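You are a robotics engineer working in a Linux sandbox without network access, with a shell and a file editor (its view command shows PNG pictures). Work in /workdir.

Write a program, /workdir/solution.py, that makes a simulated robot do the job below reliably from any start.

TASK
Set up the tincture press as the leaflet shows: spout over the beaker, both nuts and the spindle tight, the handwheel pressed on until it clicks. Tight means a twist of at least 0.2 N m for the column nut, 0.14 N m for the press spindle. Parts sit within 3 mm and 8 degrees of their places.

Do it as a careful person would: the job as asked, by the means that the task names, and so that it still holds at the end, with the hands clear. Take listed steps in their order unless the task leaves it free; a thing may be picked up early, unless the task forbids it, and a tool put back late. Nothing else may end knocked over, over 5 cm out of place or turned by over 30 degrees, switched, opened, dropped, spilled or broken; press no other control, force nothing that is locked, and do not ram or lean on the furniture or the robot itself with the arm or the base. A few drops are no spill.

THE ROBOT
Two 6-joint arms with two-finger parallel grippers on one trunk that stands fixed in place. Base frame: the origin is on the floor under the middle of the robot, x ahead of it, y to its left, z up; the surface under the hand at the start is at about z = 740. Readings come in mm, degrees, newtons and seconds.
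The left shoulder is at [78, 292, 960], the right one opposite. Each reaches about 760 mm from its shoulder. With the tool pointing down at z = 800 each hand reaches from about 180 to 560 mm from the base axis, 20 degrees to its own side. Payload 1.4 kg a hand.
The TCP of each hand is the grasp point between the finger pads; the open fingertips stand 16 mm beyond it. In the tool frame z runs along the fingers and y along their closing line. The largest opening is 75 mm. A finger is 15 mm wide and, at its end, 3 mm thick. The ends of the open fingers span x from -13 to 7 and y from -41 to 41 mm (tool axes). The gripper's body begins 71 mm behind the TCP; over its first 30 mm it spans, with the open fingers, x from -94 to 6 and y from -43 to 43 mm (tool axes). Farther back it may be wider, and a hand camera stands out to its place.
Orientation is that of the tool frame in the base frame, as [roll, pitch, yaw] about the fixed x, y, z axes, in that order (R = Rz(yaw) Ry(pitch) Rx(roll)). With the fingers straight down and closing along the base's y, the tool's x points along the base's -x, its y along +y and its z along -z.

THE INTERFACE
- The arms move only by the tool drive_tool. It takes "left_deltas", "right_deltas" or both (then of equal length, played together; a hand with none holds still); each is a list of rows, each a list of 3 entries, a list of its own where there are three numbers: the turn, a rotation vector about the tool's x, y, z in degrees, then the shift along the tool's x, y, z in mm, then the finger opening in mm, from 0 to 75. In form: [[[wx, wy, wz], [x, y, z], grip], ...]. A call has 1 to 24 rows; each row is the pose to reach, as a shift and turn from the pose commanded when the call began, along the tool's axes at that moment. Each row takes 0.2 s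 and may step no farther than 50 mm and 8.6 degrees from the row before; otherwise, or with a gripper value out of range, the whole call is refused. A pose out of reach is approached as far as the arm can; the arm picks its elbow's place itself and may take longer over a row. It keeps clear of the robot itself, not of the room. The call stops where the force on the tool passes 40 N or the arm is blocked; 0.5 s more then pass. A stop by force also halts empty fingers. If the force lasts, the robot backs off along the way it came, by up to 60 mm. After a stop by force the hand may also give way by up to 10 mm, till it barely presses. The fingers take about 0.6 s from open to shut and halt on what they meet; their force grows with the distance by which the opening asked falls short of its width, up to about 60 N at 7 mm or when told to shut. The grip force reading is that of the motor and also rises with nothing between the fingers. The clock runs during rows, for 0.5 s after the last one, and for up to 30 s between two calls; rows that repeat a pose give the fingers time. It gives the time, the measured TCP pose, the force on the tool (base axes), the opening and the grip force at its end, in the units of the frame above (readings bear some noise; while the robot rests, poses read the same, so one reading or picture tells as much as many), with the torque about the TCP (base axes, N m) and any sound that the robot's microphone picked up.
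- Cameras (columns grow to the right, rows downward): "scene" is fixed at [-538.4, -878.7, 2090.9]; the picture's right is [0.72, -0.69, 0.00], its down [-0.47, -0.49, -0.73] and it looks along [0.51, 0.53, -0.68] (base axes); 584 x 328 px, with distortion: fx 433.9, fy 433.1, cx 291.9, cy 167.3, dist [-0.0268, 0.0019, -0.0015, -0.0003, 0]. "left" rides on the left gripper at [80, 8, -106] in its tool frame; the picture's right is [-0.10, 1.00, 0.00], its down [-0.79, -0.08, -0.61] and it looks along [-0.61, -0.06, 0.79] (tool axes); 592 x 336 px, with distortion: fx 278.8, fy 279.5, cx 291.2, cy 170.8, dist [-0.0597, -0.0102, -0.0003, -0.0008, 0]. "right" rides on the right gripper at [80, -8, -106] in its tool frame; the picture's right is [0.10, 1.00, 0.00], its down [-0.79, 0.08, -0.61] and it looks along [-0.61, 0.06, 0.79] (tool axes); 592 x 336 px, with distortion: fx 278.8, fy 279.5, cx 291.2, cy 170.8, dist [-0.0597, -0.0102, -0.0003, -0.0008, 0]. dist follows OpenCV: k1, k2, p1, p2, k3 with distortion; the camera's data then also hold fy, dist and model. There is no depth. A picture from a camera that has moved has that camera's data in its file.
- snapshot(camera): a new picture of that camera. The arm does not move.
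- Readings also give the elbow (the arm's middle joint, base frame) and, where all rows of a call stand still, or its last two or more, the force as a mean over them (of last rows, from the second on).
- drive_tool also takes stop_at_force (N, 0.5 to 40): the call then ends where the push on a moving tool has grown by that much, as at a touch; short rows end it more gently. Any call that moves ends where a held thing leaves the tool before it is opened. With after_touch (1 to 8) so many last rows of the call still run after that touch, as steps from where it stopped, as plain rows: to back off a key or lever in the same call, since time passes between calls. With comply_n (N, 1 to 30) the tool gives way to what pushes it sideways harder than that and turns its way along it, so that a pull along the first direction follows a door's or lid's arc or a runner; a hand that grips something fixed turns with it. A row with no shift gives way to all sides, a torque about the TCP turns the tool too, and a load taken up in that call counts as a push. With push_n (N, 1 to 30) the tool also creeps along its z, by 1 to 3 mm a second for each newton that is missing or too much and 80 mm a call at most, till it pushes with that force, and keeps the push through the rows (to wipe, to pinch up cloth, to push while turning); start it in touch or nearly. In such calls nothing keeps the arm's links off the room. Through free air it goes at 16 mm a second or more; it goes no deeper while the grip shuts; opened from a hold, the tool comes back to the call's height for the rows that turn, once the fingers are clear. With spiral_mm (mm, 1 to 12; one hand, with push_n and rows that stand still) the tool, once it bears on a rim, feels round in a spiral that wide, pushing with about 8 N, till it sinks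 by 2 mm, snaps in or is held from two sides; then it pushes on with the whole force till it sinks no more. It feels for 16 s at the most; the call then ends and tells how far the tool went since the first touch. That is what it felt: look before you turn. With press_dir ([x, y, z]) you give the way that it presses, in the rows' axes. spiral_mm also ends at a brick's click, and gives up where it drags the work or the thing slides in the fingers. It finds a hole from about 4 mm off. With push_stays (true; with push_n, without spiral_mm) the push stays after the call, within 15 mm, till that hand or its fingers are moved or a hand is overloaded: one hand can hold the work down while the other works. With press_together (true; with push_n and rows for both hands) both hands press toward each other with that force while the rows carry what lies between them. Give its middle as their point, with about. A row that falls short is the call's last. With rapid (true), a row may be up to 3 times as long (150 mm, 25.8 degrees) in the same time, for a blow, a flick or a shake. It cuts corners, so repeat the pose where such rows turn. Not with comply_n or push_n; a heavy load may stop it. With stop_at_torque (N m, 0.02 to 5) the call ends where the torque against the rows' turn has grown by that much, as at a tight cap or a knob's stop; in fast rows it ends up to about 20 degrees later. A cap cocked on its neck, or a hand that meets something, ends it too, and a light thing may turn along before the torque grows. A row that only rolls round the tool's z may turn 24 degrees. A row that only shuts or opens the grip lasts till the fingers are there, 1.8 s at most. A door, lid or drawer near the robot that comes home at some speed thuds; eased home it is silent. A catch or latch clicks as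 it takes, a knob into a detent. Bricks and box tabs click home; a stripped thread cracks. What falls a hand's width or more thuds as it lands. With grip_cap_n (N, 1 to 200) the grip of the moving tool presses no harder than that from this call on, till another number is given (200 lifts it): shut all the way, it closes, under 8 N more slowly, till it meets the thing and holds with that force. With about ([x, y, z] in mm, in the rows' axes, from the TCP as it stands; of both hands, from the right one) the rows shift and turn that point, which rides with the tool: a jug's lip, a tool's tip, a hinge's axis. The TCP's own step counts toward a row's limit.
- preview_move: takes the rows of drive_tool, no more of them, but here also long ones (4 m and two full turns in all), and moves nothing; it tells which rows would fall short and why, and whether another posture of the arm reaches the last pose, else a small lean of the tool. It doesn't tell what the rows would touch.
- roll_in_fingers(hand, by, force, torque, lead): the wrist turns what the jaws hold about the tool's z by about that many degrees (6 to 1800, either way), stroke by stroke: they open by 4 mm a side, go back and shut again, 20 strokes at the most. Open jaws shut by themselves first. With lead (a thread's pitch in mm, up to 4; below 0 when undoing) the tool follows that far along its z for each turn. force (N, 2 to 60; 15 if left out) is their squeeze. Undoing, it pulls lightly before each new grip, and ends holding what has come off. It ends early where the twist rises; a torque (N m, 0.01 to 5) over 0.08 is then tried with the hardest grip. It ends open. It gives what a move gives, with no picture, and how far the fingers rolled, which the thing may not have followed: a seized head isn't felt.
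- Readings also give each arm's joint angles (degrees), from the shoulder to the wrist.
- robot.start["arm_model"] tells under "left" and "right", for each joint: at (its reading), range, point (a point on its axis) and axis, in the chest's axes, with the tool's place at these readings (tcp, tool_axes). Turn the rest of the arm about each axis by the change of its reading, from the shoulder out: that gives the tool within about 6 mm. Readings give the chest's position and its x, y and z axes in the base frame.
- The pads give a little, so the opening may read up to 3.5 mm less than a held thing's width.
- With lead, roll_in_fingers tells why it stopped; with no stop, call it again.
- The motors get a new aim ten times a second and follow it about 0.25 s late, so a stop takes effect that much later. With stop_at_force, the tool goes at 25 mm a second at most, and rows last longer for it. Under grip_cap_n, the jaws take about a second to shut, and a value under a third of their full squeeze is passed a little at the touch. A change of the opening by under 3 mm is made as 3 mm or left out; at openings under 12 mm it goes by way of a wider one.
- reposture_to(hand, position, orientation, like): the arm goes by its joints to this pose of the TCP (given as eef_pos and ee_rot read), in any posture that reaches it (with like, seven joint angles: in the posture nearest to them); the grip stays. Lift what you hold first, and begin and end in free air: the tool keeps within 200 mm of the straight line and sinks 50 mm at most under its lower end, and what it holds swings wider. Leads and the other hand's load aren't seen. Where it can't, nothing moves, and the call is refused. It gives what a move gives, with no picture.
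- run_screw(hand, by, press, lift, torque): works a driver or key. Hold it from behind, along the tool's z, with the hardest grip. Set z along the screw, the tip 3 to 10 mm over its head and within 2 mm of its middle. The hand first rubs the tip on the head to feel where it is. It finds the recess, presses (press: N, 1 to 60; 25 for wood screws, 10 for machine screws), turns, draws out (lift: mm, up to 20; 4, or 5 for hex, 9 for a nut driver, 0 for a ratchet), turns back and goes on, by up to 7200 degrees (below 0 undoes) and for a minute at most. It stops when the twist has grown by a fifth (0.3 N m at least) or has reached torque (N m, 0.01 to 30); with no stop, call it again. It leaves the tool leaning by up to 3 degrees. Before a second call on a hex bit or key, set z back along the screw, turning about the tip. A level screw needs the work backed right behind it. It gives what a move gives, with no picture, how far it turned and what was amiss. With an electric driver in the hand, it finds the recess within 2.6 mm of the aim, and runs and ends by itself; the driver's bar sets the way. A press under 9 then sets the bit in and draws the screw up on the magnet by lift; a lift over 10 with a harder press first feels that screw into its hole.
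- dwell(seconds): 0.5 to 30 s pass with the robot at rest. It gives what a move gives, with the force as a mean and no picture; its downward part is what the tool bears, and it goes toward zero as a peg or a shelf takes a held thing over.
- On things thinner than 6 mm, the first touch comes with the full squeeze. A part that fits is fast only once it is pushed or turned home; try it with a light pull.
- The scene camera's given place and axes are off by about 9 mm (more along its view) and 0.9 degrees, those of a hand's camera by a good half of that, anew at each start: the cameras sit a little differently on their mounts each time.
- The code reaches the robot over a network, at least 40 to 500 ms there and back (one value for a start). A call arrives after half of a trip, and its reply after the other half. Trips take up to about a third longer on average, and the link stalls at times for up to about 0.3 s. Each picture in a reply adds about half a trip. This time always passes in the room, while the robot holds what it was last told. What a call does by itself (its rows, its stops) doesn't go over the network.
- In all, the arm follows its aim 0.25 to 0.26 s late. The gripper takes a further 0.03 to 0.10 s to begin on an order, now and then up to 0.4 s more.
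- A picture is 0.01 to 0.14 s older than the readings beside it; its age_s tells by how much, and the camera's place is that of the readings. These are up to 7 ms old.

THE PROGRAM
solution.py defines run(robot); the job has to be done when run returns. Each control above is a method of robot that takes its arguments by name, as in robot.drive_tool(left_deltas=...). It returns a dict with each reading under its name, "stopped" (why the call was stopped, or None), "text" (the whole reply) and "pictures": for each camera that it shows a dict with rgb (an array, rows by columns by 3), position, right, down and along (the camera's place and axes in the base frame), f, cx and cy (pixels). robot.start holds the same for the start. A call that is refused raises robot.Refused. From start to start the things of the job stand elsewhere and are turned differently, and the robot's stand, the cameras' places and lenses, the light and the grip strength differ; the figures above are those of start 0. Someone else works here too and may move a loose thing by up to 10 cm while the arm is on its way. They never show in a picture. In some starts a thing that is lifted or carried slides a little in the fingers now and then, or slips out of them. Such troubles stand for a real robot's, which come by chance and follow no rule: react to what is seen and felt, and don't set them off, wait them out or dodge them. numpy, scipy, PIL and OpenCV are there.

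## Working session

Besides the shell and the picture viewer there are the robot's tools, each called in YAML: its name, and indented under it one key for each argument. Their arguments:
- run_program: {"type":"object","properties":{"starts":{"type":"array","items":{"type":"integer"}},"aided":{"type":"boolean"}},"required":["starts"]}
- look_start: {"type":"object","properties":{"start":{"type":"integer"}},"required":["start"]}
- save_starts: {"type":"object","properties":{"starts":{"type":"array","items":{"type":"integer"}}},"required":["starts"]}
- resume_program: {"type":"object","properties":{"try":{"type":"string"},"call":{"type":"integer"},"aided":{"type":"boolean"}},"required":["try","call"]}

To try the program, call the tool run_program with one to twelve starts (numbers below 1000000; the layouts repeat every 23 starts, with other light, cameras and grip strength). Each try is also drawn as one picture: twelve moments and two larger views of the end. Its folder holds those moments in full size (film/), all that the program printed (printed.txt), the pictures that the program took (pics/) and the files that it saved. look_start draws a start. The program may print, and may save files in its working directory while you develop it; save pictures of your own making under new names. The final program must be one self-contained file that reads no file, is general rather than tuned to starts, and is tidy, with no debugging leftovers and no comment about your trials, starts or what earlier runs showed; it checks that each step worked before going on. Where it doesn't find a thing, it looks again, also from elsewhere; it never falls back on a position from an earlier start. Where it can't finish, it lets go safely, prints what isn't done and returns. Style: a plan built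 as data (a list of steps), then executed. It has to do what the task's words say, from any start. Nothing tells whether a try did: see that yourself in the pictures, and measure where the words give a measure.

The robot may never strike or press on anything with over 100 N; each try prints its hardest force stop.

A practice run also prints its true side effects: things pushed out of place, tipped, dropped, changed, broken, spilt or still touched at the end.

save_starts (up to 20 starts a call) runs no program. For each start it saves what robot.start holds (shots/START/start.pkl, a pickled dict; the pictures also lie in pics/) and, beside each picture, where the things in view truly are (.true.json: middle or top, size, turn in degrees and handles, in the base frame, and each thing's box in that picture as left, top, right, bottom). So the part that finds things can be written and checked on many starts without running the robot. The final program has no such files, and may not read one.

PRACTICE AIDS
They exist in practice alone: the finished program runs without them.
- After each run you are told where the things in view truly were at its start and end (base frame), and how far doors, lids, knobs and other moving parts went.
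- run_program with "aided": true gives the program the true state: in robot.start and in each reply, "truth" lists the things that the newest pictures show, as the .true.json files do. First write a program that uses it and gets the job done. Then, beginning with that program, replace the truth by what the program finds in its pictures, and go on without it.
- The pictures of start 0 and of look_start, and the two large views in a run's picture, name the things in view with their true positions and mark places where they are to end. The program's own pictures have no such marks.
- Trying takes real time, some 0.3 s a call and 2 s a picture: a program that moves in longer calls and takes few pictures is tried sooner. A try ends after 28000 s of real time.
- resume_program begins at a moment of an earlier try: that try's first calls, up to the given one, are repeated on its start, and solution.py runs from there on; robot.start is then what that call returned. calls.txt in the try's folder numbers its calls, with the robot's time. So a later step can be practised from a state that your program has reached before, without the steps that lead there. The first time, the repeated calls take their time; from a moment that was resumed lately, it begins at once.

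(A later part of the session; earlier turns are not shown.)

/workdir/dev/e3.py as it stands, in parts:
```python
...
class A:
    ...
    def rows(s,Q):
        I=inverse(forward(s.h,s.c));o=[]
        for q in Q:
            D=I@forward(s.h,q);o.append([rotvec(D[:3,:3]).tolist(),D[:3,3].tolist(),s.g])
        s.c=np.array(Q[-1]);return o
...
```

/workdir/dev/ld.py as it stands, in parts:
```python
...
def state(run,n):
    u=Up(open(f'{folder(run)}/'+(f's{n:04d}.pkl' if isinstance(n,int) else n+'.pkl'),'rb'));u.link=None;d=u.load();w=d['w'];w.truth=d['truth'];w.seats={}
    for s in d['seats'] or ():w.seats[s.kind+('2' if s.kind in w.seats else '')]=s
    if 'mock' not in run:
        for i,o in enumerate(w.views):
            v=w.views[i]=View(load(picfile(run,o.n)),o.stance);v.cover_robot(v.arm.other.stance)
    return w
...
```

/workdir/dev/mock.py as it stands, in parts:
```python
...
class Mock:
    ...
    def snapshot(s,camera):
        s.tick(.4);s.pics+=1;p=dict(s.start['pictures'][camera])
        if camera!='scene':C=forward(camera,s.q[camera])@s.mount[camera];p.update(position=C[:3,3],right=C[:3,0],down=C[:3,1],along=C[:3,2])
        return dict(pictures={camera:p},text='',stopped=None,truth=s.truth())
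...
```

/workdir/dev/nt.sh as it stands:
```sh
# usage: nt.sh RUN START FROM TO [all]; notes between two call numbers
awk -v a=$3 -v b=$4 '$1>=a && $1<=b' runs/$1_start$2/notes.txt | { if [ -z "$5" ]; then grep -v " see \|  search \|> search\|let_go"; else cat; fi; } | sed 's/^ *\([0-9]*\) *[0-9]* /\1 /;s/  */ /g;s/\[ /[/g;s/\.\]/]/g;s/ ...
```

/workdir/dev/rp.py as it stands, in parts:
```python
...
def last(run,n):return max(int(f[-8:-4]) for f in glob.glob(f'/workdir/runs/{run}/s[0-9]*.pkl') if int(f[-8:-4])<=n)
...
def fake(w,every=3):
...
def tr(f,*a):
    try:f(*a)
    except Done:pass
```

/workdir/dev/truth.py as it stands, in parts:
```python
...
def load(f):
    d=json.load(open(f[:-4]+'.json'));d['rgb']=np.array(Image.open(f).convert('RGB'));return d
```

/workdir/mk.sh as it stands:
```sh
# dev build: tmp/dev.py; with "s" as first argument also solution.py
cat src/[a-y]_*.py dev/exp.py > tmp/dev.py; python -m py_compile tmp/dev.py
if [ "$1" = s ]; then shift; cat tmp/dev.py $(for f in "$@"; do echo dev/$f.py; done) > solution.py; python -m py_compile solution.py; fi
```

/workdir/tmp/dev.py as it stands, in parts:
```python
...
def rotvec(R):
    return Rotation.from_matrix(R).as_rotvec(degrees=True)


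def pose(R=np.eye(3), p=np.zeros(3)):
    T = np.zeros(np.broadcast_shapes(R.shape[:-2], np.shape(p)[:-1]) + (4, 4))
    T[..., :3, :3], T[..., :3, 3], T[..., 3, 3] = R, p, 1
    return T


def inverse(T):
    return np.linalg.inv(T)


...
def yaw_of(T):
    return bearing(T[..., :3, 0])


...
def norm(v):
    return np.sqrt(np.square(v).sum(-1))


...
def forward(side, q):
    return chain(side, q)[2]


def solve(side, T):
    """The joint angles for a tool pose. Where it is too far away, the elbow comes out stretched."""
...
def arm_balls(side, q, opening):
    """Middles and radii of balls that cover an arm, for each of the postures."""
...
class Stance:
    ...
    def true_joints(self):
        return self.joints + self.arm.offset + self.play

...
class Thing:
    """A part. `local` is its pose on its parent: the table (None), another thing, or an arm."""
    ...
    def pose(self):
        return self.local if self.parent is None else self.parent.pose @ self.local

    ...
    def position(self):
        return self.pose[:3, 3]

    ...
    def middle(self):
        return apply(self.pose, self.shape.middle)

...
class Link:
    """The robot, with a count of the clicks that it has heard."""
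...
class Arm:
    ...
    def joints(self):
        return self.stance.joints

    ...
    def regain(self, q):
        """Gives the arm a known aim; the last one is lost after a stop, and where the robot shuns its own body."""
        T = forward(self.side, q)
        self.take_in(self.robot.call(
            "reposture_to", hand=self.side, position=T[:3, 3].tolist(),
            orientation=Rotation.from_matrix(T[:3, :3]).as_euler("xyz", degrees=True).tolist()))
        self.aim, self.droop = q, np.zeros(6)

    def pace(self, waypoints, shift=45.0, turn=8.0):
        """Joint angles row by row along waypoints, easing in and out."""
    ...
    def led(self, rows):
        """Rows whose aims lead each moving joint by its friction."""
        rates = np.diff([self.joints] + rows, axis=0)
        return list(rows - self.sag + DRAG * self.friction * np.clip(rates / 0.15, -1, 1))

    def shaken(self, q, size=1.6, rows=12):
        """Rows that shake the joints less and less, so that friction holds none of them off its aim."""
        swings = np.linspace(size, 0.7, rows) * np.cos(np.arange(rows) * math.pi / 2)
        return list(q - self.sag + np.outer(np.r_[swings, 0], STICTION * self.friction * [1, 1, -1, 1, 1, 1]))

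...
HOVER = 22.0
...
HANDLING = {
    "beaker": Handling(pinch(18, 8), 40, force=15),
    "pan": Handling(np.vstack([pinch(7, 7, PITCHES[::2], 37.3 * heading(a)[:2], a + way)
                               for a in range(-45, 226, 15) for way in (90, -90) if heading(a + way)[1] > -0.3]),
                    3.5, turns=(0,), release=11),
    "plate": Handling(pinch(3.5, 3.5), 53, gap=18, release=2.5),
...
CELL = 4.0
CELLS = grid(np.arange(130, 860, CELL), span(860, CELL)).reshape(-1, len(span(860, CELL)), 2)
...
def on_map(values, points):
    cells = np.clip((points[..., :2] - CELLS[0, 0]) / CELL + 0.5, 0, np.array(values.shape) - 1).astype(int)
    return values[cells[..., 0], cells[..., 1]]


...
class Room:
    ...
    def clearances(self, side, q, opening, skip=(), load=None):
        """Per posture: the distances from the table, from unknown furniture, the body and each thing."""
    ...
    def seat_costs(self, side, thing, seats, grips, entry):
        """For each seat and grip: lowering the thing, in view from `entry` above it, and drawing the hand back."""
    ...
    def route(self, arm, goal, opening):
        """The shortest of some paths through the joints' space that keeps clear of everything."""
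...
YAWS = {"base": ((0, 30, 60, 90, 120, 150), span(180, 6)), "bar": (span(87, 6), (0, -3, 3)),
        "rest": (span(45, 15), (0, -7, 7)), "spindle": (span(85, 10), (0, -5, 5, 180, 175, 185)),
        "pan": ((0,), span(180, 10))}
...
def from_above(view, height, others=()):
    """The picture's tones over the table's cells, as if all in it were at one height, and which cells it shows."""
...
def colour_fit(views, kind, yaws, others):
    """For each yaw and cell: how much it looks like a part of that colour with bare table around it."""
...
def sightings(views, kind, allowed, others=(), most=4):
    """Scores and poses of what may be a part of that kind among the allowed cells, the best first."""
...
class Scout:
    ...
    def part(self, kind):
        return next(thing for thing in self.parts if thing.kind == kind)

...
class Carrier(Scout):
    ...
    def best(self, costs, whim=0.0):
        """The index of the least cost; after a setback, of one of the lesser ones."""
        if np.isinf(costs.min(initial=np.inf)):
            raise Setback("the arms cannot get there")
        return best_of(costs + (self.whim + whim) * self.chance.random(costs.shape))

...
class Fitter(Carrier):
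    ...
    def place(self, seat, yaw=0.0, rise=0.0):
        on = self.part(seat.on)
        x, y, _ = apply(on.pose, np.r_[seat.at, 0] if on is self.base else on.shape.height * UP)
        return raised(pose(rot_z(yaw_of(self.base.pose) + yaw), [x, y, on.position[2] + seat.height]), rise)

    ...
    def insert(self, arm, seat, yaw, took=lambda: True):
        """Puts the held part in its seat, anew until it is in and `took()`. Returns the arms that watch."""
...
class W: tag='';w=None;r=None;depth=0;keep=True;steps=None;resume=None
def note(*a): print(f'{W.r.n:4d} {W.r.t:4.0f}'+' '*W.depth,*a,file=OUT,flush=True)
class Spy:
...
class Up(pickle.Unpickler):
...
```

```bash
cd /workdir; python dev/ld.py 021_start26 785 789 798 801; cat > tmp/t50.py <<'E'
import sys;sys.path.insert(0,'/workdir/dev')
from rp import *
run=sys.argv[1]
for n in map(int,sys.argv[2:]):
    w=state(run,last(run,n))
    for a in w.arms:
        print(n,a.side,'j',a.joints.round(1),'aim-j',(a.aim+a.sag-a.joints).round(1),'off',a.offset.round(1),'tcp',a.pose[:3,3].round(),'open',a.opening)
        names=['table','room','body']+[t.kind for t in w.things if not isinstance(t.parent,Arm)]
        g=w.room.clearances(a.side,a.stance.true_joints()[None],a.opening)[0]
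        P,R=arm_balls(a.side,a.stance.true_joints(),a.opening);O,S=arm_balls(a.other.side,a.other.stance.true_joints(),a.other.opening)
        print('    ',{m:round(float(x)) for m,x in zip(names,g) if x<35},'oth',int((norm(P[:,None]-O)-R[:,None]-S).min()))
    print('base',w.base.position.round(),round(yaw_of(w.base.pose)))
E
python tmp/t50.py 021_start26 785 789 798 801 816 821 829 844
```

```text
785 left j [ 40.6  60.6  69.3  44.4  64.7 116.2] aim-j [ 1.   1.   0.5 -0.6 -1.6 -0.5] off [ 0.4 -0.8  0.3 -3.4 -3.3 -8.2] tcp [ 380. -128.  787.] open 45.9
     {'table': 29, 'spindle': 9} oth 216
785 right j [-19.5 -14.3 106.   77.3  86.7   0.2] aim-j [-0.  -1.2 -0.6  1.3  1.1  1.2] off [-0.8  1.  -1.6  1.7  2.3 -0.7] tcp [ 252. -368. 1028.] open 38.0
     {} oth 216
base [418. 112. 740.] -1
789 left j [ 42.1  63.1  70.3  41.   64.4 117.2] aim-j [ 0.2 -0.1  0.7 -0.4 -0.2 -0.2] off [ 0.4 -0.8  0.3 -3.4 -3.3 -8.2] tcp [ 363. -142.  768.] open 45.9
     {'table': 10, 'spindle': 6} oth 207
789 right j [-19.5 -14.3 106.   77.3  86.7   0.2] aim-j [-0.  -1.2 -0.6  1.3  1.1  1.2] off [-0.8  1.  -1.6  1.7  2.3 -0.7] tcp [ 252. -368. 1028.] open 38.0
     {} oth 207
base [419. 112. 740.] -1
798 left j [ 41.9  62.1  67.1  45.3  64.3 114.9] aim-j [ 0.4  0.9  0.4 -1.  -1.4 -0.3] off [ 0.4 -0.8  0.3 -3.4 -3.3 -8.2] tcp [ 372. -141.  786.] open 45.9
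     {'table': 28, 'spindle': 10} oth 205
798 right j [-19.8 -14.3 105.7  77.5  86.6   0.3] aim-j [ 0.2 -0.1  0.3 -0.2  0.2 -0.2] off [-0.8  1.  -1.6  1.7  2.3 -0.7] tcp [ 252. -369. 1029.] open 38.0
     {} oth 205
base [418. 112. 740.] -1
801 left j [ 42.4  65.4  66.1  42.7  63.1 115.6] aim-j [ 0.4 -0.3  1.2 -0.7  0.  -0.2] off [ 0.4 -0.8  0.3 -3.4 -3.3 -8.2] tcp [ 369. -148.  766.] open 45.9
     {'table': 8, 'spindle': 1} oth 209
801 right j [-19.8 -14.3 105.7  77.5  86.6   0.3] aim-j [ 0.2 -0.1  0.3 -0.2  0.2 -0.2] off [-0.8  1.  -1.6  1.7  2.3 -0.7] tcp [ 252. -369. 1029.] open 38.0
     {} oth 209
base [418. 112. 740.] -1
816 left j [ 40.8  67.8  54.4  56.6  63.2 107.5] aim-j [ 1.   0.8  0.7  0.  -1.5 -1.4] off [ 0.4 -0.7  0.3 -3.4 -3.3 -8.2] tcp [ 379. -138.  789.] open 45.9
     {'table': 30, 'spindle': 13} oth 193
816 right j [-19.4 -14.6 106.2  77.2  86.5  -0.4] aim-j [ 0.1 -1.  -0.7  1.3  1.6  1.4] off [-0.8  1.  -1.6  1.8  2.3 -0.7] tcp [ 251. -368. 1028.] open 74.9
     {} oth 193
base [418. 112. 740.] -1
821 left j [ 42.6  66.4  63.5  45.5  63.5 113.3] aim-j [ 0.2 -0.2  1.1 -0.8 -0.1 -0. ] off [ 0.4 -0.7  0.3 -3.4 -3.3 -8.2] tcp [ 365. -148.  766.] open 45.9
     {'table': 8, 'spindle': 5} oth 189
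821 right j [-19.4 -14.6 106.2  77.2  86.5  -0.4] aim-j [ 0.1 -1.  -0.7  1.3  1.6  1.4] off [-0.8  1.  -1.6  1.8  2.3 -0.7] tcp [ 251. -368. 1028.] open 74.9
     {} oth 189
base [418. 112. 740.] -1
829 left j [ 42.9  59.   73.3  40.7  64.8 117.2] aim-j [ 0.4 -1.4  1.8 -1.7  0.5  1.1] off [ 0.4 -0.7  0.3 -3.4 -3.3 -8.2] tcp [ 359. -137.  782.] open 45.9
     {'table': 24, 'spindle': 14} oth 186
829 right j [-19.5 -14.7 105.8  77.2  86.4  -0.3] aim-j [ 0.1  0.1  0.4 -0.1  0.1 -0.1] off [-0.8  1.1 -1.6  1.8  2.3 -0.7] tcp [ 252. -368. 1030.] open 74.9
     {} oth 186
base [418. 112. 740.] -1
844 left j [ 41.   58.7  78.6  31.9  57.6 117.3] aim-j [ 0.4  1.2  0.1 -1.2 -1.1  0.4] off [ 0.4 -0.7  0.3 -3.4 -3.3 -8.2] tcp [ 360. -136.  783.] open 45.9
     {'table': 21, 'spindle': 14} oth 205
844 right j [-19.6 -14.4 105.7  77.2  86.3  -0.3] aim-j [ 0.1 -0.3  0.1  0.   0.1  0.1] off [-0.8  1.1 -1.6  1.8  2.3 -0.7] tcp [ 253. -368. 1029.] open 74.9
     {} oth 205
base [418. 112. 740.] -1
```

View /workdir/tmp/a.png

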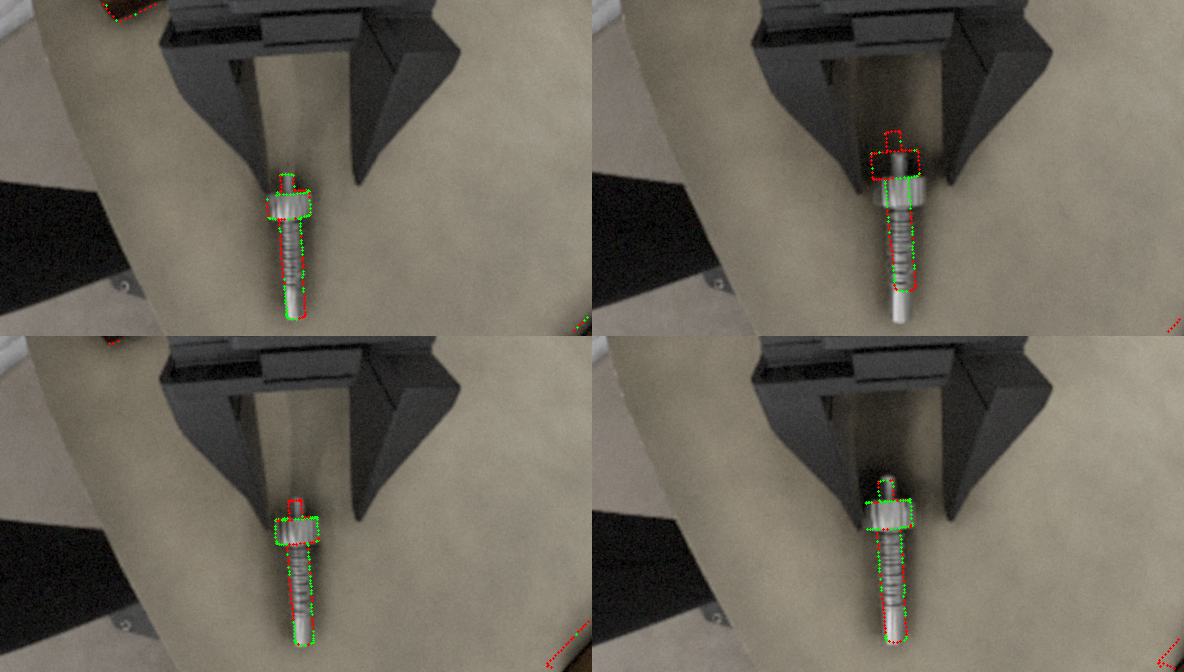

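View /workdir/runs/021_start26/film/11_1807s.png

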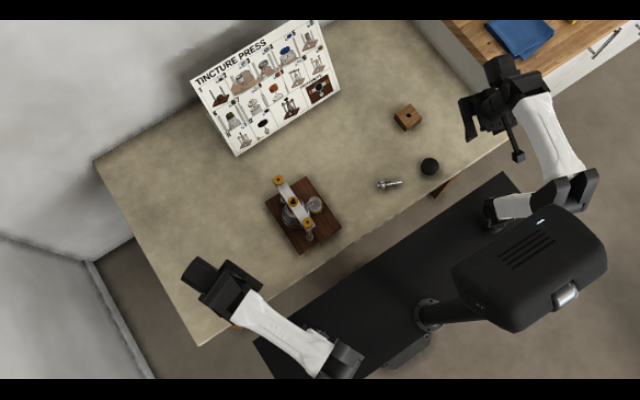

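```bash
cd /workdir; cat dev/x9.py; cat runs/022_start7/notes.txt | cut -c1-200 | tail -30; grep -h "holds the arm" runs/021_start*/notes.txt | cut -c1-170; sed -n 1,3p runs/021_start26/notes.txt | cut -c1-300
```

```text
def run(robot):
    W.r=Spy(robot);w=Fitter(W.r);L,R=w.arms
    def go(a,*qs,shake=False):
        rows=a.pace(np.array([a.aim,*qs],float));a.run(a.led(rows)+(a.shaken(rows[-1]) if shake else a.led(rows)[-1:]))
        note(a.side[0],rows[-1].round(),'dev',(a.joints-rows[-1]).round(1),'mm',(forward(a.side,a.joints)[:3,3]-forward(a.side,rows[-1])[:3,3]).round())
    for a in w.arms:a.regain(a.joints)
    go(L,[-19,-16,106,77,91,-4])
    go(R,[17,5,95,62,92,-25]);go(R,[34,15,85,73,93,-55]);go(R,[43,16,77,78,93,-70]);go(R,[51,18,69,83,94,-85]);go(R,[51,38,66,70,93,-85]);go(R,[51,53,64,61,93,-85],shake=True)
    R.regain(R.joints);go(R,[49,33,57,65,117,54]);go(R,[49,37,55,63,117,53],shake=True);R.regain(R.joints)
    go(R,[43,45,63,55,64,90],shake=True);go(R,[43,55,63,50,64,105],shake=True)
    for q6 in(105,110,113,116):go(R,[43,64,63,45,64,q6],shake=True)
    R.regain(R.joints)
    for q1 in(50,57,64,71):go(R,[q1,30,70,70,90,0],shake=True)
    R.regain(R.joints)
    for q1 in(40,50,60):go(R,[q1,5,80,70,90,0],shake=True)
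   3    6 l [-19. -16. 106.  77.  91.  -4.] dev [ 1.  -0.1 -0.7  0.4  0.1  1. ] mm [ 2. -4.  4.]
   4    9 r [ 17.   5.  95.  62.  92. -25.] dev [-0.2 -0.2 -0.1  0.1 -0.5 -0.4] mm [-0.  0.  1.]
   5   12 r [ 34.  15.  85.  73.  93. -55.] dev [-0.3 -0.8  0.7 -0.1 -0.3  0.1] mm [-2. -2.  1.]
   6   14 r [ 43.  16.  77.  78.  93. -70.] dev [-0.3 -0.6  0.1  0.2 -0.2  0.1] mm [-1. -3.  3.]
   7   16 r [ 51.  18.  69.  83.  94. -85.] dev [-0.1 -0.6  0.1  0.2  0.   0.2] mm [-1. -2.  3.]
   8   18 r [ 51.  38.  66.  70.  93. -85.] dev [-0.1 -0.6  0.4 -0.   0.   0.2] mm [-1. -1.  3.]
   9   23 r [ 51.  53.  64.  61.  93. -85.] dev [ 0.   0.  -0.2  0.3 -0.   0.2] mm [-0.  0.  1.]
  11   29 r [ 49.  33.  57.  65. 117.  54.] dev [ 0.4  0.5  0.2 -0.3 -0.3 -0.2] mm [-2.  4. -5.]
  12   33 r [ 49.  37.  55.  63. 117.  53.] dev [0.1 0.2 0.2 0.1 0.1 0.1] mm [-1. -0. -3.]
  14   40 r [43. 45. 63. 55. 64. 90.] dev [ 0.1  0.3 -0.   0.2  0.2 -0. ] mm [-1. -0. -3.]
  15   44 r [ 43.  55.  63.  50.  64. 105.] dev [ 0.1  0.1 -0.1  0.1  0.2 -0. ] mm [-0.  0. -1.]
  16   48 r [ 43.  64.  63.  45.  64. 105.] dev [ 0.2  0.4 -0.3  0.1  0.1  0.1] mm [-1.  0. -3.]
  17   52 r [ 43.  64.  63.  45.  64. 110.] dev [ 0.1  0.3  0.5 -0.4  0.1  0. ] mm [-2. -1. -5.]
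  18   56 r [ 43.  64.  63.  45.  64. 113.] dev [-0.   0.3  0.7 -0.2  0.1 -0.1] mm [-2. -3. -6.]
  19   60 r [ 43.  64.  63.  45.  64. 116.] dev [-0.   0.2  0.2 -0.2  0.1  0. ] mm [-1. -1. -3.]
  22   69 r [50. 30. 70. 70. 90.  0.] dev [-0.   0.1  0.3 -0.2 -0.  -0.1] mm [-0. -1. -2.]
  23   73 r [57. 30. 70. 70. 90.  0.] dev [ 0.1  0.3 -0.2  0.1  0.   0.2] mm [-0.  1. -1.]
  24   77 r [64. 30. 70. 70. 90.  0.] dev [-0.1  0.1  0.3 -0.3 -0.  -0.1] mm [ 1. -0. -2.]
  25   81 r [71. 30. 70. 70. 90.  0.] dev [ 0.1  0.1 -0.2  0.1 -0.1  0.1] mm [-1.  1.  0.]
  27   87 r [40.  5. 80. 70. 90.  0.] dev [ 0.1 -0.1  0.1 -0.1  0.1  0.1] mm [-0.  0.  0.]
  28   91 r [50.  5. 80. 70. 90.  0.] dev [0.1 0.1 0.1 0.  0.1 0.1] mm [-1.  0. -1.]
  29   95 r [60.  5. 80. 70. 90.  0.] dev [ 0.   0.1  0.   0.  -0.1  0. ] mm [-0.  0. -0.]
 897 2167 SETBACK something holds the arm back ['press_on', 'stack', 'fetch', 'take', 'travel', 'run', 'drive']
 618 1522 SETBACK something holds the arm back ['screw_on', 'start_thread', 'insert', 'travel', 'run', 'drive']
 812 2059 SETBACK something holds the arm back ['screw_on', 'start_thread', 'fetch', 'take', 'travel', 'run', 'drive']
 835 1765 SETBACK something holds the arm back ['screw_on', 'start_thread', 'fetch', 'take', 'grasp', 'settle']
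 850 1794 SETBACK something holds the arm back ['screw_on', 'start_thread', 'fetch', 'take', 'grasp', 'settle']
 336  890 SETBACK something holds the arm back ['stack', 'fetch', 'take', 'grasp', 'settle']
 690 1533 SETBACK something holds the arm back ['place_base', 'haul', 'drag', 'settle']
 389  719 SETBACK something holds the arm back ['place_base', 'haul', 'put_aside', 'take', 'confirm', 'search', 'examine', 'reaches', 'travel', 'run', 'drive']
 481  927 SETBACK something holds the arm back ['place_base', 'haul', 'put_aside', 'take', 'confirm', 'search', 'examine', 'reaches', 'travel', 'run', 'drive']
 526 1070 SETBACK something holds the arm back ['stack', 'fetch', 'take', 'free_up', 'draw_near', 'haul', 'drag', 'poke', 'settle']
 817 1750 SETBACK something holds the arm back ['screw_on', 'start_thread', 'insert', 'watch', 'reaches', 'travel', 'run', 'drive']
 506  852 SETBACK something holds the arm back ['stack', 'insert', 'touch_down', 'settle']
  71  145 SETBACK something holds the arm back ['stack', 'insert', 'travel', 'run', 'drive']
   0    0 STEP 0 find the parts
   0    0 survey
  17   14  search beaker . .
```

```bash
cd /workdir; C=200 sh dev/nt.sh 021 8 55 85 all; python tmp/t50.py 021_start8 69 78 | head -12; sed -n 64,75p runs/021_start8/calls.txt; cat > tmp/t51.py <<'E'
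import sys;sys.path.insert(0,'/workdir/dev')
from rp import *
w=state('021_start8',last('021_start8',70));fake(w,2)
s=w.seats['beaker'];arm=s.thing.parent
costs = w.room.seat_costs(arm.side, s.thing, w.place(s, 0, s.halt) @ HANDLING['beaker'].spins, inverse(s.thing.local)[None], s.entry - s.halt)
yaw=HANDLING['beaker'].turns[w.best(costs)[0]]
tr(w.insert,arm,s,yaw)
E
python tmp/t51.py
```

```text
56 see r base s0.87 e[-1 -2 0] z102 t0/0 y0
56 > drag base s0.87 e[-1 -2 0] z102 t0/0 y0 at[435 -10 842] yaw-136
56 > plan_haul -
56 DONE 1 place_base
56 STEP 2 stand the beaker in the brass ring
56 take beaker .
59 see r
59 search beaker (.) .
59 > search True beaker s0.57 e[-5 -6 0] z20 t0/0
59 > confirm True beaker s0.57 e[-5 -6 0] z20 t0/0
59 grasp R beaker [-1 4 34]p0
61 see r beaker s0.48 e[-5 -6 0] z20 t0/0
65 see r beaker s0.45 e[-5 -6 0] z20 t0/0
68 see r beaker s0.62 e[-5 -7 1] z67 t4/0
68 > grasp True local[-4.1 -1.1 33 ] open39.0 pitch1 beaker s0.62 e[-5 -7 1] z67 t4/0
68 insert R beaker 352.5
71 SETBACK something holds the arm back ['stack', 'insert', 'travel', 'run', 'drive']
71 recover
74 set_down R  .
77 see r beaker s0.27 e[-6 -7 -1] z47 t0/16
79 let_go R - [289 -439 740]p180 .
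82 see r beaker s0.50 e[-5 -7 0] z20 t0/0
82 take beaker .
84 see r
84 search beaker (.) .
84 > search True beaker s0.63 e[-6 -7 0] z20 t0/0
84 > confirm True beaker s0.63 e[-6 -7 0] z20 t0/0
84 grasp R beaker [-1 4 34]p0
69 left j [-18.8 -15.9 105.8  76.8  91.4  -3.6] aim-j [-0.4 -0.5 -0.5  0.7  0.4  0.5] off [-1.   1.6 -1.6  2.6 -1.7  3.1] tcp [ 250.  367. 1032.] open 33.8
     {} oth 487
69 right j [-28.    2.8 141.   34.3  91.3  53.7] aim-j [ 0.1 -1.  -0.7  0.7 -0.   0. ] off [-0.8  1.1 -1.6  2.7 -0.8  0.1] tcp [ 256. -368.  822.] open 39.0
     {'body': 35} oth 487
base [434.  -8. 740.] -136
78 left j [-18.7 -16.  105.2  77.1  91.3  -3.5] aim-j [-0.   0.1  0.6 -0.3  0.  -0.1] off [-1.   1.6 -1.5  2.5 -1.7  3.1] tcp [ 250.  367. 1034.] open 33.8
     {} oth 505
78 right j [-40.1  18.2 129.   31.5  87.9  56.4] aim-j [-0.  -0.9  0.6 -0.3 -0.5  0.8] off [-0.8  1.1 -1.5  2.6 -0.8  0.2] tcp [ 290. -436.  799.] open 39.0
     {} oth 505
base [433.  -8. 740.] -136
64 127.4 s drive_tool
65 127.6 s snapshot
66 130.9 s drive_tool
67 132.8 s drive_tool
68 133.0 s snapshot
69 141.4 s drive_tool
70 144.3 s drive_tool
71 145.2 s reposture_to
72 146.2 s drive_tool
73 147.4 s drive_tool
74 149.5 s drive_tool
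75 157.4 s drive_tool
 drive right 35 other [-19. -16. 106.  77.  91.  -4.]
   [-26   3 139  36  91  51] tcp [ 261 -364  827] body [ 217 -367  894] 6 49 oth 487 {}
   [-20   4 134  39  91  41] tcp [ 276 -354  841] body [ 230 -282  957] 32 59 oth 486 {}
   [-14   5 129  43  91  31] tcp [ 291 -342  855] body [ 226 -285  971] 32 67 oth 484 {}
   [ -9   6 124  46  92  21] tcp [ 305 -328  870] body [ 226 -291  985] 32 76 oth 481 {}
   [ -3   8 118  50  92  10] tcp [ 319 -313  886] body [ 232 -297 1000] 32 81 oth 477 {}
   [  3   9 113  53  92   0] tcp [ 332 -295  902] body [ 243 -302 1015] 32 92 oth 472 {}
   [  8  10 108  57  92 -10] tcp [ 344 -274  918] body [ 259 -304 1031] 32 109 oth 466 {}
   [ 14  11 103  60  92 -20] tcp [ 354 -251  935] body [ 280 -302 1048] 32 130 oth 459 {}
   [ 20  12  98  64  93 -30] tcp [ 363 -225  952] body [ 215 -247 1209] 52 139 oth 451 {}
   [ 25  13  92  67  93 -40] tcp [ 368 -196  970] body [ 213 -230 1214] 52 142 oth 418 {}
   [ 31  14  87  71  93 -50] tcp [ 370 -165  987] body [ 210 -212 1219] 52 129 oth 383 {}
   [ 37  15  82  74  93 -60] tcp [ 368 -132 1005] body [ 204 -195 1224] 52 115 oth 352 {}
   [ 43  16  77  78  93 -70] tcp [ 361  -97 1022] body [ 195 -179 1228] 52 100 oth 316 {}
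   [ 48  17  72  82  94 -80] tcp [ 348  -62 1040] body [ 185 -164 1233] 52 84 oth 278 {}
   [ 51  25  68  78  93 -85] tcp [ 363  -21 1009] body [ 201 -133 1213] 52 90 oth 244 {}
   [ 51  38  66  70  93 -85] tcp [388  10 929] body [ 234  -94 1166] 52 121 oth 220 {}
   [ 51  50  65  63  93 -85] tcp [403  27 843] body [302  65 904] 6 134 oth 217 {}
   [ 51  53  64  61  93 -85] tcp [405  29 821] body [304  68 883] 6 136 oth 220 {'base': 21}
   [ 51  53  64  61  93 -85] tcp [405  29 821] body [304  68 883] 6 136 oth 220 {'base': 21}
 drive left 3 other [ 51.  53.  64.  61.  93. -85.]
   [-19 -17 105  77  92  -3] tcp [ 247  368 1037] body [ 146  340 1135] 32 60 oth 223 {}
   [-19 -17 105  77  92  -3] tcp [ 247  368 1037] body [ 146  340 1135] 32 60 oth 223 {}
   [-19 -17 105  77  92  -3] tcp [ 247  368 1037] body [ 146  340 1135] 32 60 oth 223 {}
 drive left 16 other [ 51.  53.  64.  61.  93. -85.]
   [-18 -14 104  76  89  -7] tcp [ 264  368 1036] body [ 158  349 1132] 32 64 oth 216 {}
   [-17  -6 100  72  83 -19] tcp [ 303  362 1021] body [ 195  378 1115] 32 85 oth 191 {}
   [-15   2  97  69  76 -31] tcp [ 344  353 1002] body [ 240  403 1089] 32 122 oth 168 {}
   [-13  10  94  65  69 -43] tcp [385 341 978] body [ 211  338 1219] 52 143 oth 146 {}
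   [-11  18  91  62  62 -56] tcp [425 325 950] body [ 248  340 1202] 52 150 oth 128 {}
   [ -9  26  87  58  55 -68] tcp [462 303 919] body [ 282  340 1179] 52 159 oth 115 {}
   [ -7  35  84  54  48 -81] tcp [495 278 885] body [ 314  337 1151] 52 171 oth 101 {}
   [ -6  41  81  52  42 -91] tcp [517 256 858] body [ 336  333 1127] 52 181 oth 96 {}
   [ -6  41  81  52  42 -91] tcp [517 256 858] body [ 336  333 1127] 52 181 oth 96 {}
```

```bash
cd /workdir; cat > dev/x10.py <<'E'

def run(robot):
    W.r=Spy(robot);W.keep=False
    u=Up(open('/workdir/runs/021_start8/s0068.pkl','rb'));u.link=Link(W.r);d=u.load();W.r.n=d['n'];w=W.w=d['w']
    s=d['seats'][0];arm=s.thing.parent
    def show(t):
        r=W.r.rep;note(t,'j',arm.joints,'dev',arm.joints-arm.aim-arm.sag,'mm',arm.pose[:3,3]-forward(arm.side,arm.aim+arm.offset+arm.stance.play)[:3,3],'F',r['right_ft_force'],r['right_torque'])
    goal=w.place(s,352.5,s.entry+HOVER)@inverse(s.thing.local)
    path=w.room.route(arm,solve(arm.side,goal),arm.opening);rows=arm.led(arm.pace(path-arm.offset-arm.stance.play));rows+=rows[-1:]
    def preview(rows):
        back=inverse(forward(arm.side,arm.aim));st=[back@forward(arm.side,q) for q in rows]
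        note(robot.preview_move(right_deltas=[[rotvec(D[:3,:3]).tolist(),D[:3,3].tolist(),arm.grip] for D in st])['text'][:600])
    preview(rows[:24]);arm.run(rows[:24]);show('24');preview(rows[24:]);arm.run(rows[24:]);show('end')
    robot.snapshot(camera='scene');robot.snapshot(camera='right');robot.snapshot(camera='left')
    arm.run([arm.aim]*4);show('wait');arm.run(arm.shaken(rows[-1]));show('shaken')
    arm.regain(rows[-1]);show('regained');arm.run(arm.shaken(rows[-1]));show('shaken')
E
sh mk.sh s x10
```

```text
(no output)
```

resume_program:
  try: "021_start8"
  call: 68
  aided: true

```text
start 8: the program ran to its end; ended at 154 s after 11 calls; force stops 0; side effects: tp beaker is still touched; picture: runs/023_start8/film.png
truly, at the start (base frame, mm): press base middle [483.0, -76.0, 842.0], turned -169.0 degrees; small beaker middle [265.0, -365.0, 760.0], turned -138.0 degrees; drip pan middle [399.0, 174.0, 751.0], turned 89.0 degrees; drain plate middle [355.0, 294.0, 745.0], turned 87.0 degrees; press basket middle [536.0, 345.0, 775.0], turned -160.0 degrees; herb bundle middle [284.0, -114.0, 764.0], turned 66.0 degrees; press piston middle [537.0, 152.0, 755.0], turned -118.0 degrees; pressure block middle [296.0, 88.0, 752.0], turned -105.0 degrees; crossbar middle [589.0, -502.0, 751.0], turned 36.0 degrees; column nut middle [355.0, -543.0, 747.0], turned -129.0 degrees; column nut middle [597.0, -246.0, 747.0], turned 3.0 degrees; press spindle middle [329.0, -289.0, 751.0], turned 19.0 degrees; handwheel middle [526.0, -252.0, 749.0], turned 74.0 degrees; screw rest middle [438.0, -450.0, 757.0], turned -90.0 degrees; leaflet middle [751.0, -132.0, 873.0], turned -94.0 degrees
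truly, at the end (base frame, mm): press base middle [436.0, -8.0, 842.0], turned -136.0 degrees; small beaker middle [403.0, 29.0, 804.0], turned 79.0 degrees; drip pan middle [399.0, 174.0, 751.0], turned 89.0 degrees; drain plate middle [355.0, 294.0, 745.0], turned 87.0 degrees; press basket middle [536.0, 345.0, 775.0], turned -160.0 degrees; herb bundle middle [284.0, -114.0, 764.0], turned 66.0 degrees; press piston middle [537.0, 152.0, 755.0], turned -118.0 degrees; pressure block middle [296.0, 88.0, 752.0], turned -105.0 degrees; crossbar middle [589.0, -502.0, 751.0], turned 36.0 degrees; column nut middle [355.0, -543.0, 747.0], turned -129.0 degrees; column nut middle [597.0, -246.0, 747.0], turned 3.0 degrees; press spindle middle [329.0, -289.0, 751.0], turned 19.0 degrees; handwheel middle [526.0, -252.0, 749.0], turned 74.0 degrees; leaflet middle [751.0, -132.0, 873.0], turned -94.0 degrees
```

```bash
cd /workdir; cat runs/023_start8/notes.txt | cut -c1-400; ls runs/023_start8/pics | tail
```

```text
  68    0 right hand would fall short: row 24 (row 24: joint 6 at its end (1 is at the shoulder); short by 10.0 mm and 163.0 degrees; another posture of the arm reaches the last pose)
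  69  142 24 j [ 38.9  15.6  80.6  75.2  92.5 -63.7] dev [-0.4 -0.6  1.3 -1.1 -1.1  1.6] mm [ 2.5 -4.5 -4.7] F [-4.4, -3.3, -2.8] [0.11, -0.01, -0.04]
  69  142 every row is in reach
  70  145 end j [ 49.9  52.4  65.4  61.3  92.7 -84.2] dev [-0.4 -1.   1.4  0.2 -0.9  0.5] mm [  2.2 -10.2  -1.8] F [-5.7, -5.5, -0.1] [0.01, 0.07, -0.06]
  71  147 wait j [ 49.9  52.5  65.3  61.3  92.7 -84.2] dev [-0.4 -0.9  1.3  0.2 -0.9  0.5] mm [ 2.6 -9.8 -1.6] F [-5.6, -6.8, -0.1] [0.04, 0.08, -0.03]
  72  150 shaken j [ 50.6  53.   65.   61.1  92.5 -84.6] dev [-0.4  0.3  0.6 -0.  -0.5 -0.1] mm [ 5.2 -9.4 -8. ] F [0.2, 0.5, -0.1] [-0.02, 0.06, 0.03]
  73  151 regained j [ 50.7  53.1  64.9  61.2  92.6 -84.6] dev [-0.2  0.   0.2  0.1 -0.3 -0.1] mm [-1.5 -3.3 -4.8] F [-0.4, -2.4, -0.4] [0.02, 0.03, 0.03]
  74  154 shaken j [ 51.   52.9  64.3  61.1  93.  -84.6] dev [ 0.   0.2 -0.1 -0.   0.  -0.1] mm [-1.2 -0.8 -4.2] F [0.9, 1.1, -0.7] [-0.02, 0.01, 0.02]
086_right.json
086_right.png
093_scene.json
093_scene.png
094_right.json
094_right.png
095_left.json
095_left.png
```

```bash
cd /workdir; python tmp/t50.py 021_start30 336 690 | grep -v "^base"; python tmp/t50.py 021_start32 526 | grep -v "^base";python tmp/t50.py 021_start41 506 | grep -v "^base"; C=200 sh dev/nt.sh 021 32 380 395 all;  C=200 sh dev/nt.sh 021 32 445 456 all
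```

```text
336 left j [-19.2 -15.9 106.8  74.1  93.7   5.1] aim-j [ 0.5 -0.6  0.7  1.5 -1.2  0. ] off [-1.6  1.8 -2.6  4.6 -2.8 -5.5] tcp [ 250.  375. 1031.] open 0.0
     {'room': 11} oth 485
336 right j [ -4.9  22.3 108.3  50.4  92.   -5.7] aim-j [ 0.3  0.6  1.2 -1.5  0.6  0.6] off [-0.4  0.1 -0.2  0.8 -0.6 -1.3] tcp [ 353. -338.  853.] open 55.1
     {'plate': 17, 'base': 3, 'pan': 12} oth 485
690 left j [ 57.9  42.9  91.2 -16.9  79.   -2.9] aim-j [ 2.   0.3  0.6 -0.5 -0.3  0.6] off [-1.4  1.5 -2.2  4.7 -2.5 -5.8] tcp [ 367. -219.  863.] open 34.0
     {'base': 19} oth 129
690 right j [-16.8 -14.4 105.1  81.5  83.4 -41.6] aim-j [-0.4 -0.6 -0.8  0.6 -0.4 -0.5] off [-0.4  0.2 -0.4  0.9 -0.5 -1.3] tcp [ 247. -368. 1029.] open 54.1
     {} oth 129
526 left j [-16.2 -13.4 103.5  87.3  81.  -73.3] aim-j [ 0.3 -0.  -0.1  0.4 -0.9 -0.9] off [ 0.2 -0.9  0.9 -3.  -0.3 -2. ] tcp [ 260.  373. 1030.] open 74.8
     {} oth 513
526 right j [-29.4  47.   79.8  25.   79.1  85.9] aim-j [-0.8  2.9 -0.5 -2.1  0.1  0.7] off [-0.9  0.1 -0.5 -0.4 -0.6  2.6] tcp [ 578. -514.  842.] open 0.0
     {'room': 35} oth 513
506 left j [ 35.   61.3  26.3  86.2  85.9 -11.1] aim-j [-0.1  1.3 -3.6  1.3 -0.1 -0.1] off [ 1.3 -0.8  1.1 -2.9  3.1  2.4] tcp [454.  16. 913.] open 20.8
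     {'herb': 31, 'base': 19, 'basket': 24} oth 111
506 right j [ 22.   -9.7 127.2  35.4  49.2 -53.3] aim-j [ 0.  -1.   0.4 -0.4 -1.1 -0.5] off [-1.2 -0.3  0.7 -0.6 -1.2  1.4] tcp [ 306. -116.  950.] open 0.0
     {} oth 111
380 see r
380 examine [290 -400 750] 285.5
382 see r
382 examine [470 -400 750] 285.5
384 see r
384 examine [290 0 750] 285.5
387 see l
387 examine [470 0 750] 285.5
389 SETBACK something holds the arm back ['place_base', 'haul', 'put_aside', 'take', 'confirm', 'search', 'examine', 'reaches', 'travel', 'run', 'drive']
389 recover
393 > plan_haul haul c9.0 R pt[-72 22 110] pitch40 to[422 -124] way['spindle']
393 put_aside spindle .
393 take spindle .
446 see r
446 examine [470 -400 750] 285.5
448 see r
448 examine [290 0 750] 285.5
451 see l
451 examine [470 0 750] 285.5
452 # drive_tool stops so far: 1, the hardest at 51 N | stopped in row 11 (left hand): the force on the tool passed its limit at 51 N (the readings are from after the stop); the commanded pose is now 
452 SETBACK stopped in row 11 (left hand): the force on the tool passed its limit at 51 N (the readings are from after the stop); the commanded pose is now the measured one ['place_base', 'haul', 'put
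452 recover
453 # drive_tool stops so far: 1, the hardest at 51 N
454 # drive_tool stops so far: 1, the hardest at 51 N
455 # drive_tool stops so far: 1, the hardest at 51 N
456 # drive_tool stops so far: 1, the hardest at 51 N
456 > plan_haul haul c9.1 R pt[-72 22 110] pitch40 to[422 -124] way['spindle']
456 put_aside spindle .
456 take spindle .
```

```bash
cd /workdir; cat > tmp/t52.py <<'E'
import sys;sys.path.insert(0,'/workdir/dev')
from rp import *
for n in 387,451:
    w=state('021_start32',n);fake(w,2);print(n,[a.joints.round() for a in w.arms]);a=w.arms[0];T0=a.pose
    tr(w.examine,np.array([470.,0,750]),285.5);print(np.degrees(np.arccos((np.trace(T0[:3,:3].T@a.pose[:3,:3])-1)/2)))
print([(t.kind,t.middle.round().tolist()) for t in w.things]);print([(t['name'],t['centre']) for t in w.truth])
E
python tmp/t52.py; grep -h "^ 452" runs/021_start32/notes.txt | head -1; head -20 runs/021_start32/notes.txt | cut -c1-600 | grep survey; C=200 sh dev/nt.sh 021 32 340 380 all
```

```text
387 [array([ 53.,   3., 118.,  41.,  88.,  -5.]), array([-19., -15., 105.,  80.,  90.,  -3.])]
 drive left 11 other [-19. -15. 105.  80.  90.  -3.]
   [ 52   1 114  47  88  -5] tcp [249  49 936] body [214  30 918] 0 56 oth 244 {'base': 20}
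   [ 47   5  97  61  85 -12] tcp [282  54 986] body [ 145  209 1225] 52 77 oth 257 {}
   [ 36  19  78  69  81 -25] tcp [369  66 996] body [ 211  190 1220] 52 119 oth 283 {}
   [ 26  33  60  75  77 -37] tcp [448 100 990] body [ 278  195 1200] 52 181 oth 343 {}
   [ 26  47  52  68  78 -36] tcp [502  73 922] body [ 324  171 1150] 52 204 oth 348 {'base': 5}
   [ 26  50  50  66  78 -36] tcp [512  68 904] body [ 334  166 1136] 52 209 oth 353 {'base': -1}
   [ 26  50  50  66  78 -36] tcp [512  68 904] body [ 334  166 1136] 52 209 oth 353 {'base': -1}
5.6094848744293895
451 [array([ 53.,   4., 118.,  41.,  88.,  -5.]), array([-19., -14., 105.,  80.,  90.,  -3.])]
 drive left 11 other [-19. -14. 105.  80.  90.  -3.]
   [ 52   1 113  47  88  -5] tcp [250  47 936] body [215  28 918] 0 57 oth 242 {'base': 19}
   [ 47   6  97  61  85 -11] tcp [282  53 986] body [ 146  207 1225] 52 77 oth 255 {}
   [ 36  20  78  69  81 -24] tcp [369  66 996] body [ 212  189 1219] 52 119 oth 283 {}
   [ 26  33  60  75  77 -37] tcp [449 100 989] body [ 278  195 1200] 52 182 oth 343 {}
   [ 26  47  52  68  78 -36] tcp [502  73 922] body [ 324  171 1150] 52 204 oth 348 {'base': 5}
   [ 26  50  50  66  78 -36] tcp [512  68 904] body [ 334  167 1136] 52 209 oth 353 {'base': -1}
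   [ 26  50  50  66  78 -36] tcp [512  68 904] body [ 334  167 1136] 52 209 oth 353 {'base': -1}
5.687879878199268
[('block', [387.0, 40.0, 899.0]), ('plate', [388.0, 40.0, 810.0]), ('herb', [388.0, 40.0, 839.0]), ('wheel', [308.0, 298.0, 749.0]), ('piston', [388.0, 40.0, 877.0]), ('base', [388.0, 18.0, 843.0]), ('rest', [492.0, -353.0, 757.0]), ('pan', [388.0, 28.0, 814.0]), ('bar', [611.0, -460.0, 751.0]), ('basket', [388.0, 41.0, 840.0]), ('nut', [305.0, -370.0, 747.0]), ('nut', [522.0, -439.0, 747.0]), ('spindle', [344.0, -233.0, 750.0]), ('beaker', [385.0, -28.0, 781.0])]
[('press base', [381.0, 19.0, 842.0]), ('small beaker', [378.0, -27.0, 780.0]), ('drip pan', [381.0, 29.0, 813.0]), ('drain plate', [381.0, 41.0, 810.0]), ('press basket', [380.0, 41.0, 840.0]), ('herb bundle', [377.0, 41.0, 839.0]), ('press piston', [380.0, 42.0, 878.0]), ('pressure block', [379.0, 42.0, 899.0]), ('crossbar', [607.0, -455.0, 751.0]), ('column nut', [519.0, -435.0, 747.0]), ('column nut', [303.0, -368.0, 747.0]), ('press spindle', [340.0, -232.0, 751.0]), ('screw rest', [488.0, -350.0, 757.0])]
 452  861      # drive_tool stops so far: 1, the hardest at 51 N | stopped in row 11 (left hand): the force on the tool passed its limit at 51 N (the readings are from after the stop); the commanded pose is now the measured one
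   0    0 survey
  17   14 > survey [([-0.2, -2.5,  1.5, -2.5, -0.5, -2.2]), ([-0.6, -0.1, -0.4, -0.2, -0.5,  2.9])] block s0.85 e[ 2 -1  0] z12 t0/0; plate s0.85 e[2 0 0] z5 t0/0; herb s0.60 e[2 0 0] z24 t0/0; wheel s0.95 e[ 2 -1  0] z9 t0/0; piston s0.82 e[3 0 0] z15 t0/0; base s0.71 e[ 3 -2  0] z102 t0/0 y-0; rest s0.89 e[ 1 -3  0] z17 t0/0; pan s0.69 e[ 6 -3  0] z11 t0/0 y1; bar s0.78 e[ 1 -4  0] z11 t0/0; basket s0.83 e[4 2 0] z35 t0/0; nut s0.97 e[ 1 -2  0] z7 t0/0; nut s0.97 e[ 1 -4  0] z7 t0/0; spindle s0.63 e[ 2 -2  0] z11 t83/83; beaker s0.57 e[ 2 -3  0] z20 t0/0
340 let_go L base [387 41 887]p179 .
344 see r l base s0.73 e[7 -1 1] z102 t0/0 y-0 piston s0.73 e[8 -2 -1] z138 t0/0 block s0.76 e[8 -1 0] z159 t2/2
344 > stack rel[-0.5 0.6 -0.2] tilt0.2 yaw30 block s0.76 e[8 -2 0] z159 t0/2
344 DONE 8 block
344 STEP 9 draw the base nearer
344 > plan_haul haul c8.9 R pt[-72 22 110] pitch40 to[422 -124] way['spindle']
344 put_aside spindle .
344 take spindle .
347 see r
347 search spindle (.) .
347 examine [344.1 -234.3 750.8] 285.5
349 see r
349 examine [470 -200 750] 285.5
351 see r
351 examine [730.3 -176.2 750.1] 285.5
353 see r
353 examine [290 -400 750] 285.5
355 see r
355 examine [604.5 -542.1 750.8] 285.5
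357 see r
357 examine [470 -400 750] 285.5
359 see r
359 examine [290 0 750] 285.5
362 see l
362 examine [470 0 750] 285.5
364 see l
364 > search True spindle s0.57 e[5 -1 -1] z11 t83/83
364 > confirm False spindle s0.57 e[5 -1 -1] z11 t83/83
368 see r
368 search spindle (.) .
368 examine [342.7 -233.4 750.7] 285.5
370 see r
370 examine [470 -200 750] 285.5
372 see r
372 examine [733.6 -181.5 750.3] 285.5
374 see r
374 examine [765.6 88.1 750.2] 285.5
377 see l
377 examine [592.1 -500.4 750.4] 285.5
380 see r
380 examine [290 -400 750] 285.5
```

```bash
cd /workdir; python dev/ld.py 021_start32 347 349; cat > tmp/t53.py <<'E'
import sys;sys.path.insert(0,'/workdir/dev')
from ld import *
for n in 347,349,368:
    w=state('021_start32',n);t=w.part('spindle');v=w.views
    others=[o for o in w.things if o is not t]
    print(n,t.support,[(round(s,3),Thing('spindle',T).middle.round().tolist()) for s,T in sightings(v,'spindle',norm(CELLS-t.middle[:2])<130,others)])
    yaws=YAWS['spindle'][0];m=colour_fit(v,'spindle',yaws,others).max(0);print(m.max(),on_map(m,t.middle),v[0].arm.table_tone)
    tones,shown=from_above(v[0],11);i,j=((t.middle[:2]-CELLS[0,0])/CELL).round().astype(int);print((tones[i-3:i+4,j-3:j+4]-v[0].arm.table_tone).reshape(-1,3)[::4].T, tones[i+12,j+12]-v[0].arm.table_tone)
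E
python tmp/t53.py
```

```text
347 0.45751633986928103 [(np.float64(0.111), [346.0, -232.0, 751.0])]
0.29295036 0.2804515 [4.57 0.09 0.3 ]
[[-0.68 -0.81 -0.81 -0.77  0.12 -0.85 -0.25  0.19  0.05  0.01 -0.1  -0.6  -0.56]
 [-0.02  0.03  0.    0.02 -0.08  0.01 -0.07 -0.08 -0.07 -0.06 -0.07  0.01  0.01]
 [-0.01  0.05  0.01  0.03 -0.2   0.06 -0.18 -0.21 -0.18 -0.17 -0.15  0.04  0.04]] [-1.01 -0.02 -0.12]
349 0.7027027027027027 [(np.float64(0.208), [342.0, -232.0, 751.0])]
0.30459172 0.27941725 [4.57 0.09 0.3 ]
[[-0.66 -0.65 -0.67 -0.54 -0.06  0.3  -0.11  0.08 -0.32 -0.32 -0.44 -0.35 -0.34]
 [-0.05  0.02 -0.03 -0.04 -0.07 -0.08 -0.05 -0.05 -0.05 -0.02  0.03  0.    0.01]
 [-0.14  0.06 -0.13 -0.06 -0.19 -0.22 -0.18 -0.18 -0.11 -0.06  0.03  0.01  0.03]] [-0.01 -0.01  0.02]
368 0.4144736842105263 [(np.float64(0.171), [342.0, -232.0, 751.0])]
0.3364779 0.29014242 [4.57 0.09 0.3 ]
[[-0.59 -0.74  0.27 -0.36 -0.17  0.64  0.15 -0.34 -0.41 -0.6  -0.5  -0.39 -0.35]
 [-0.01  0.03 -0.08 -0.04 -0.06 -0.09 -0.07 -0.03 -0.01  0.   -0.02  0.01  0.02]
 [-0.13  0.03 -0.2  -0.09 -0.17 -0.26 -0.19 -0.09 -0.09  0.03  0.03 -0.    0.03]] [-0.9  -0.07 -0.14]
```

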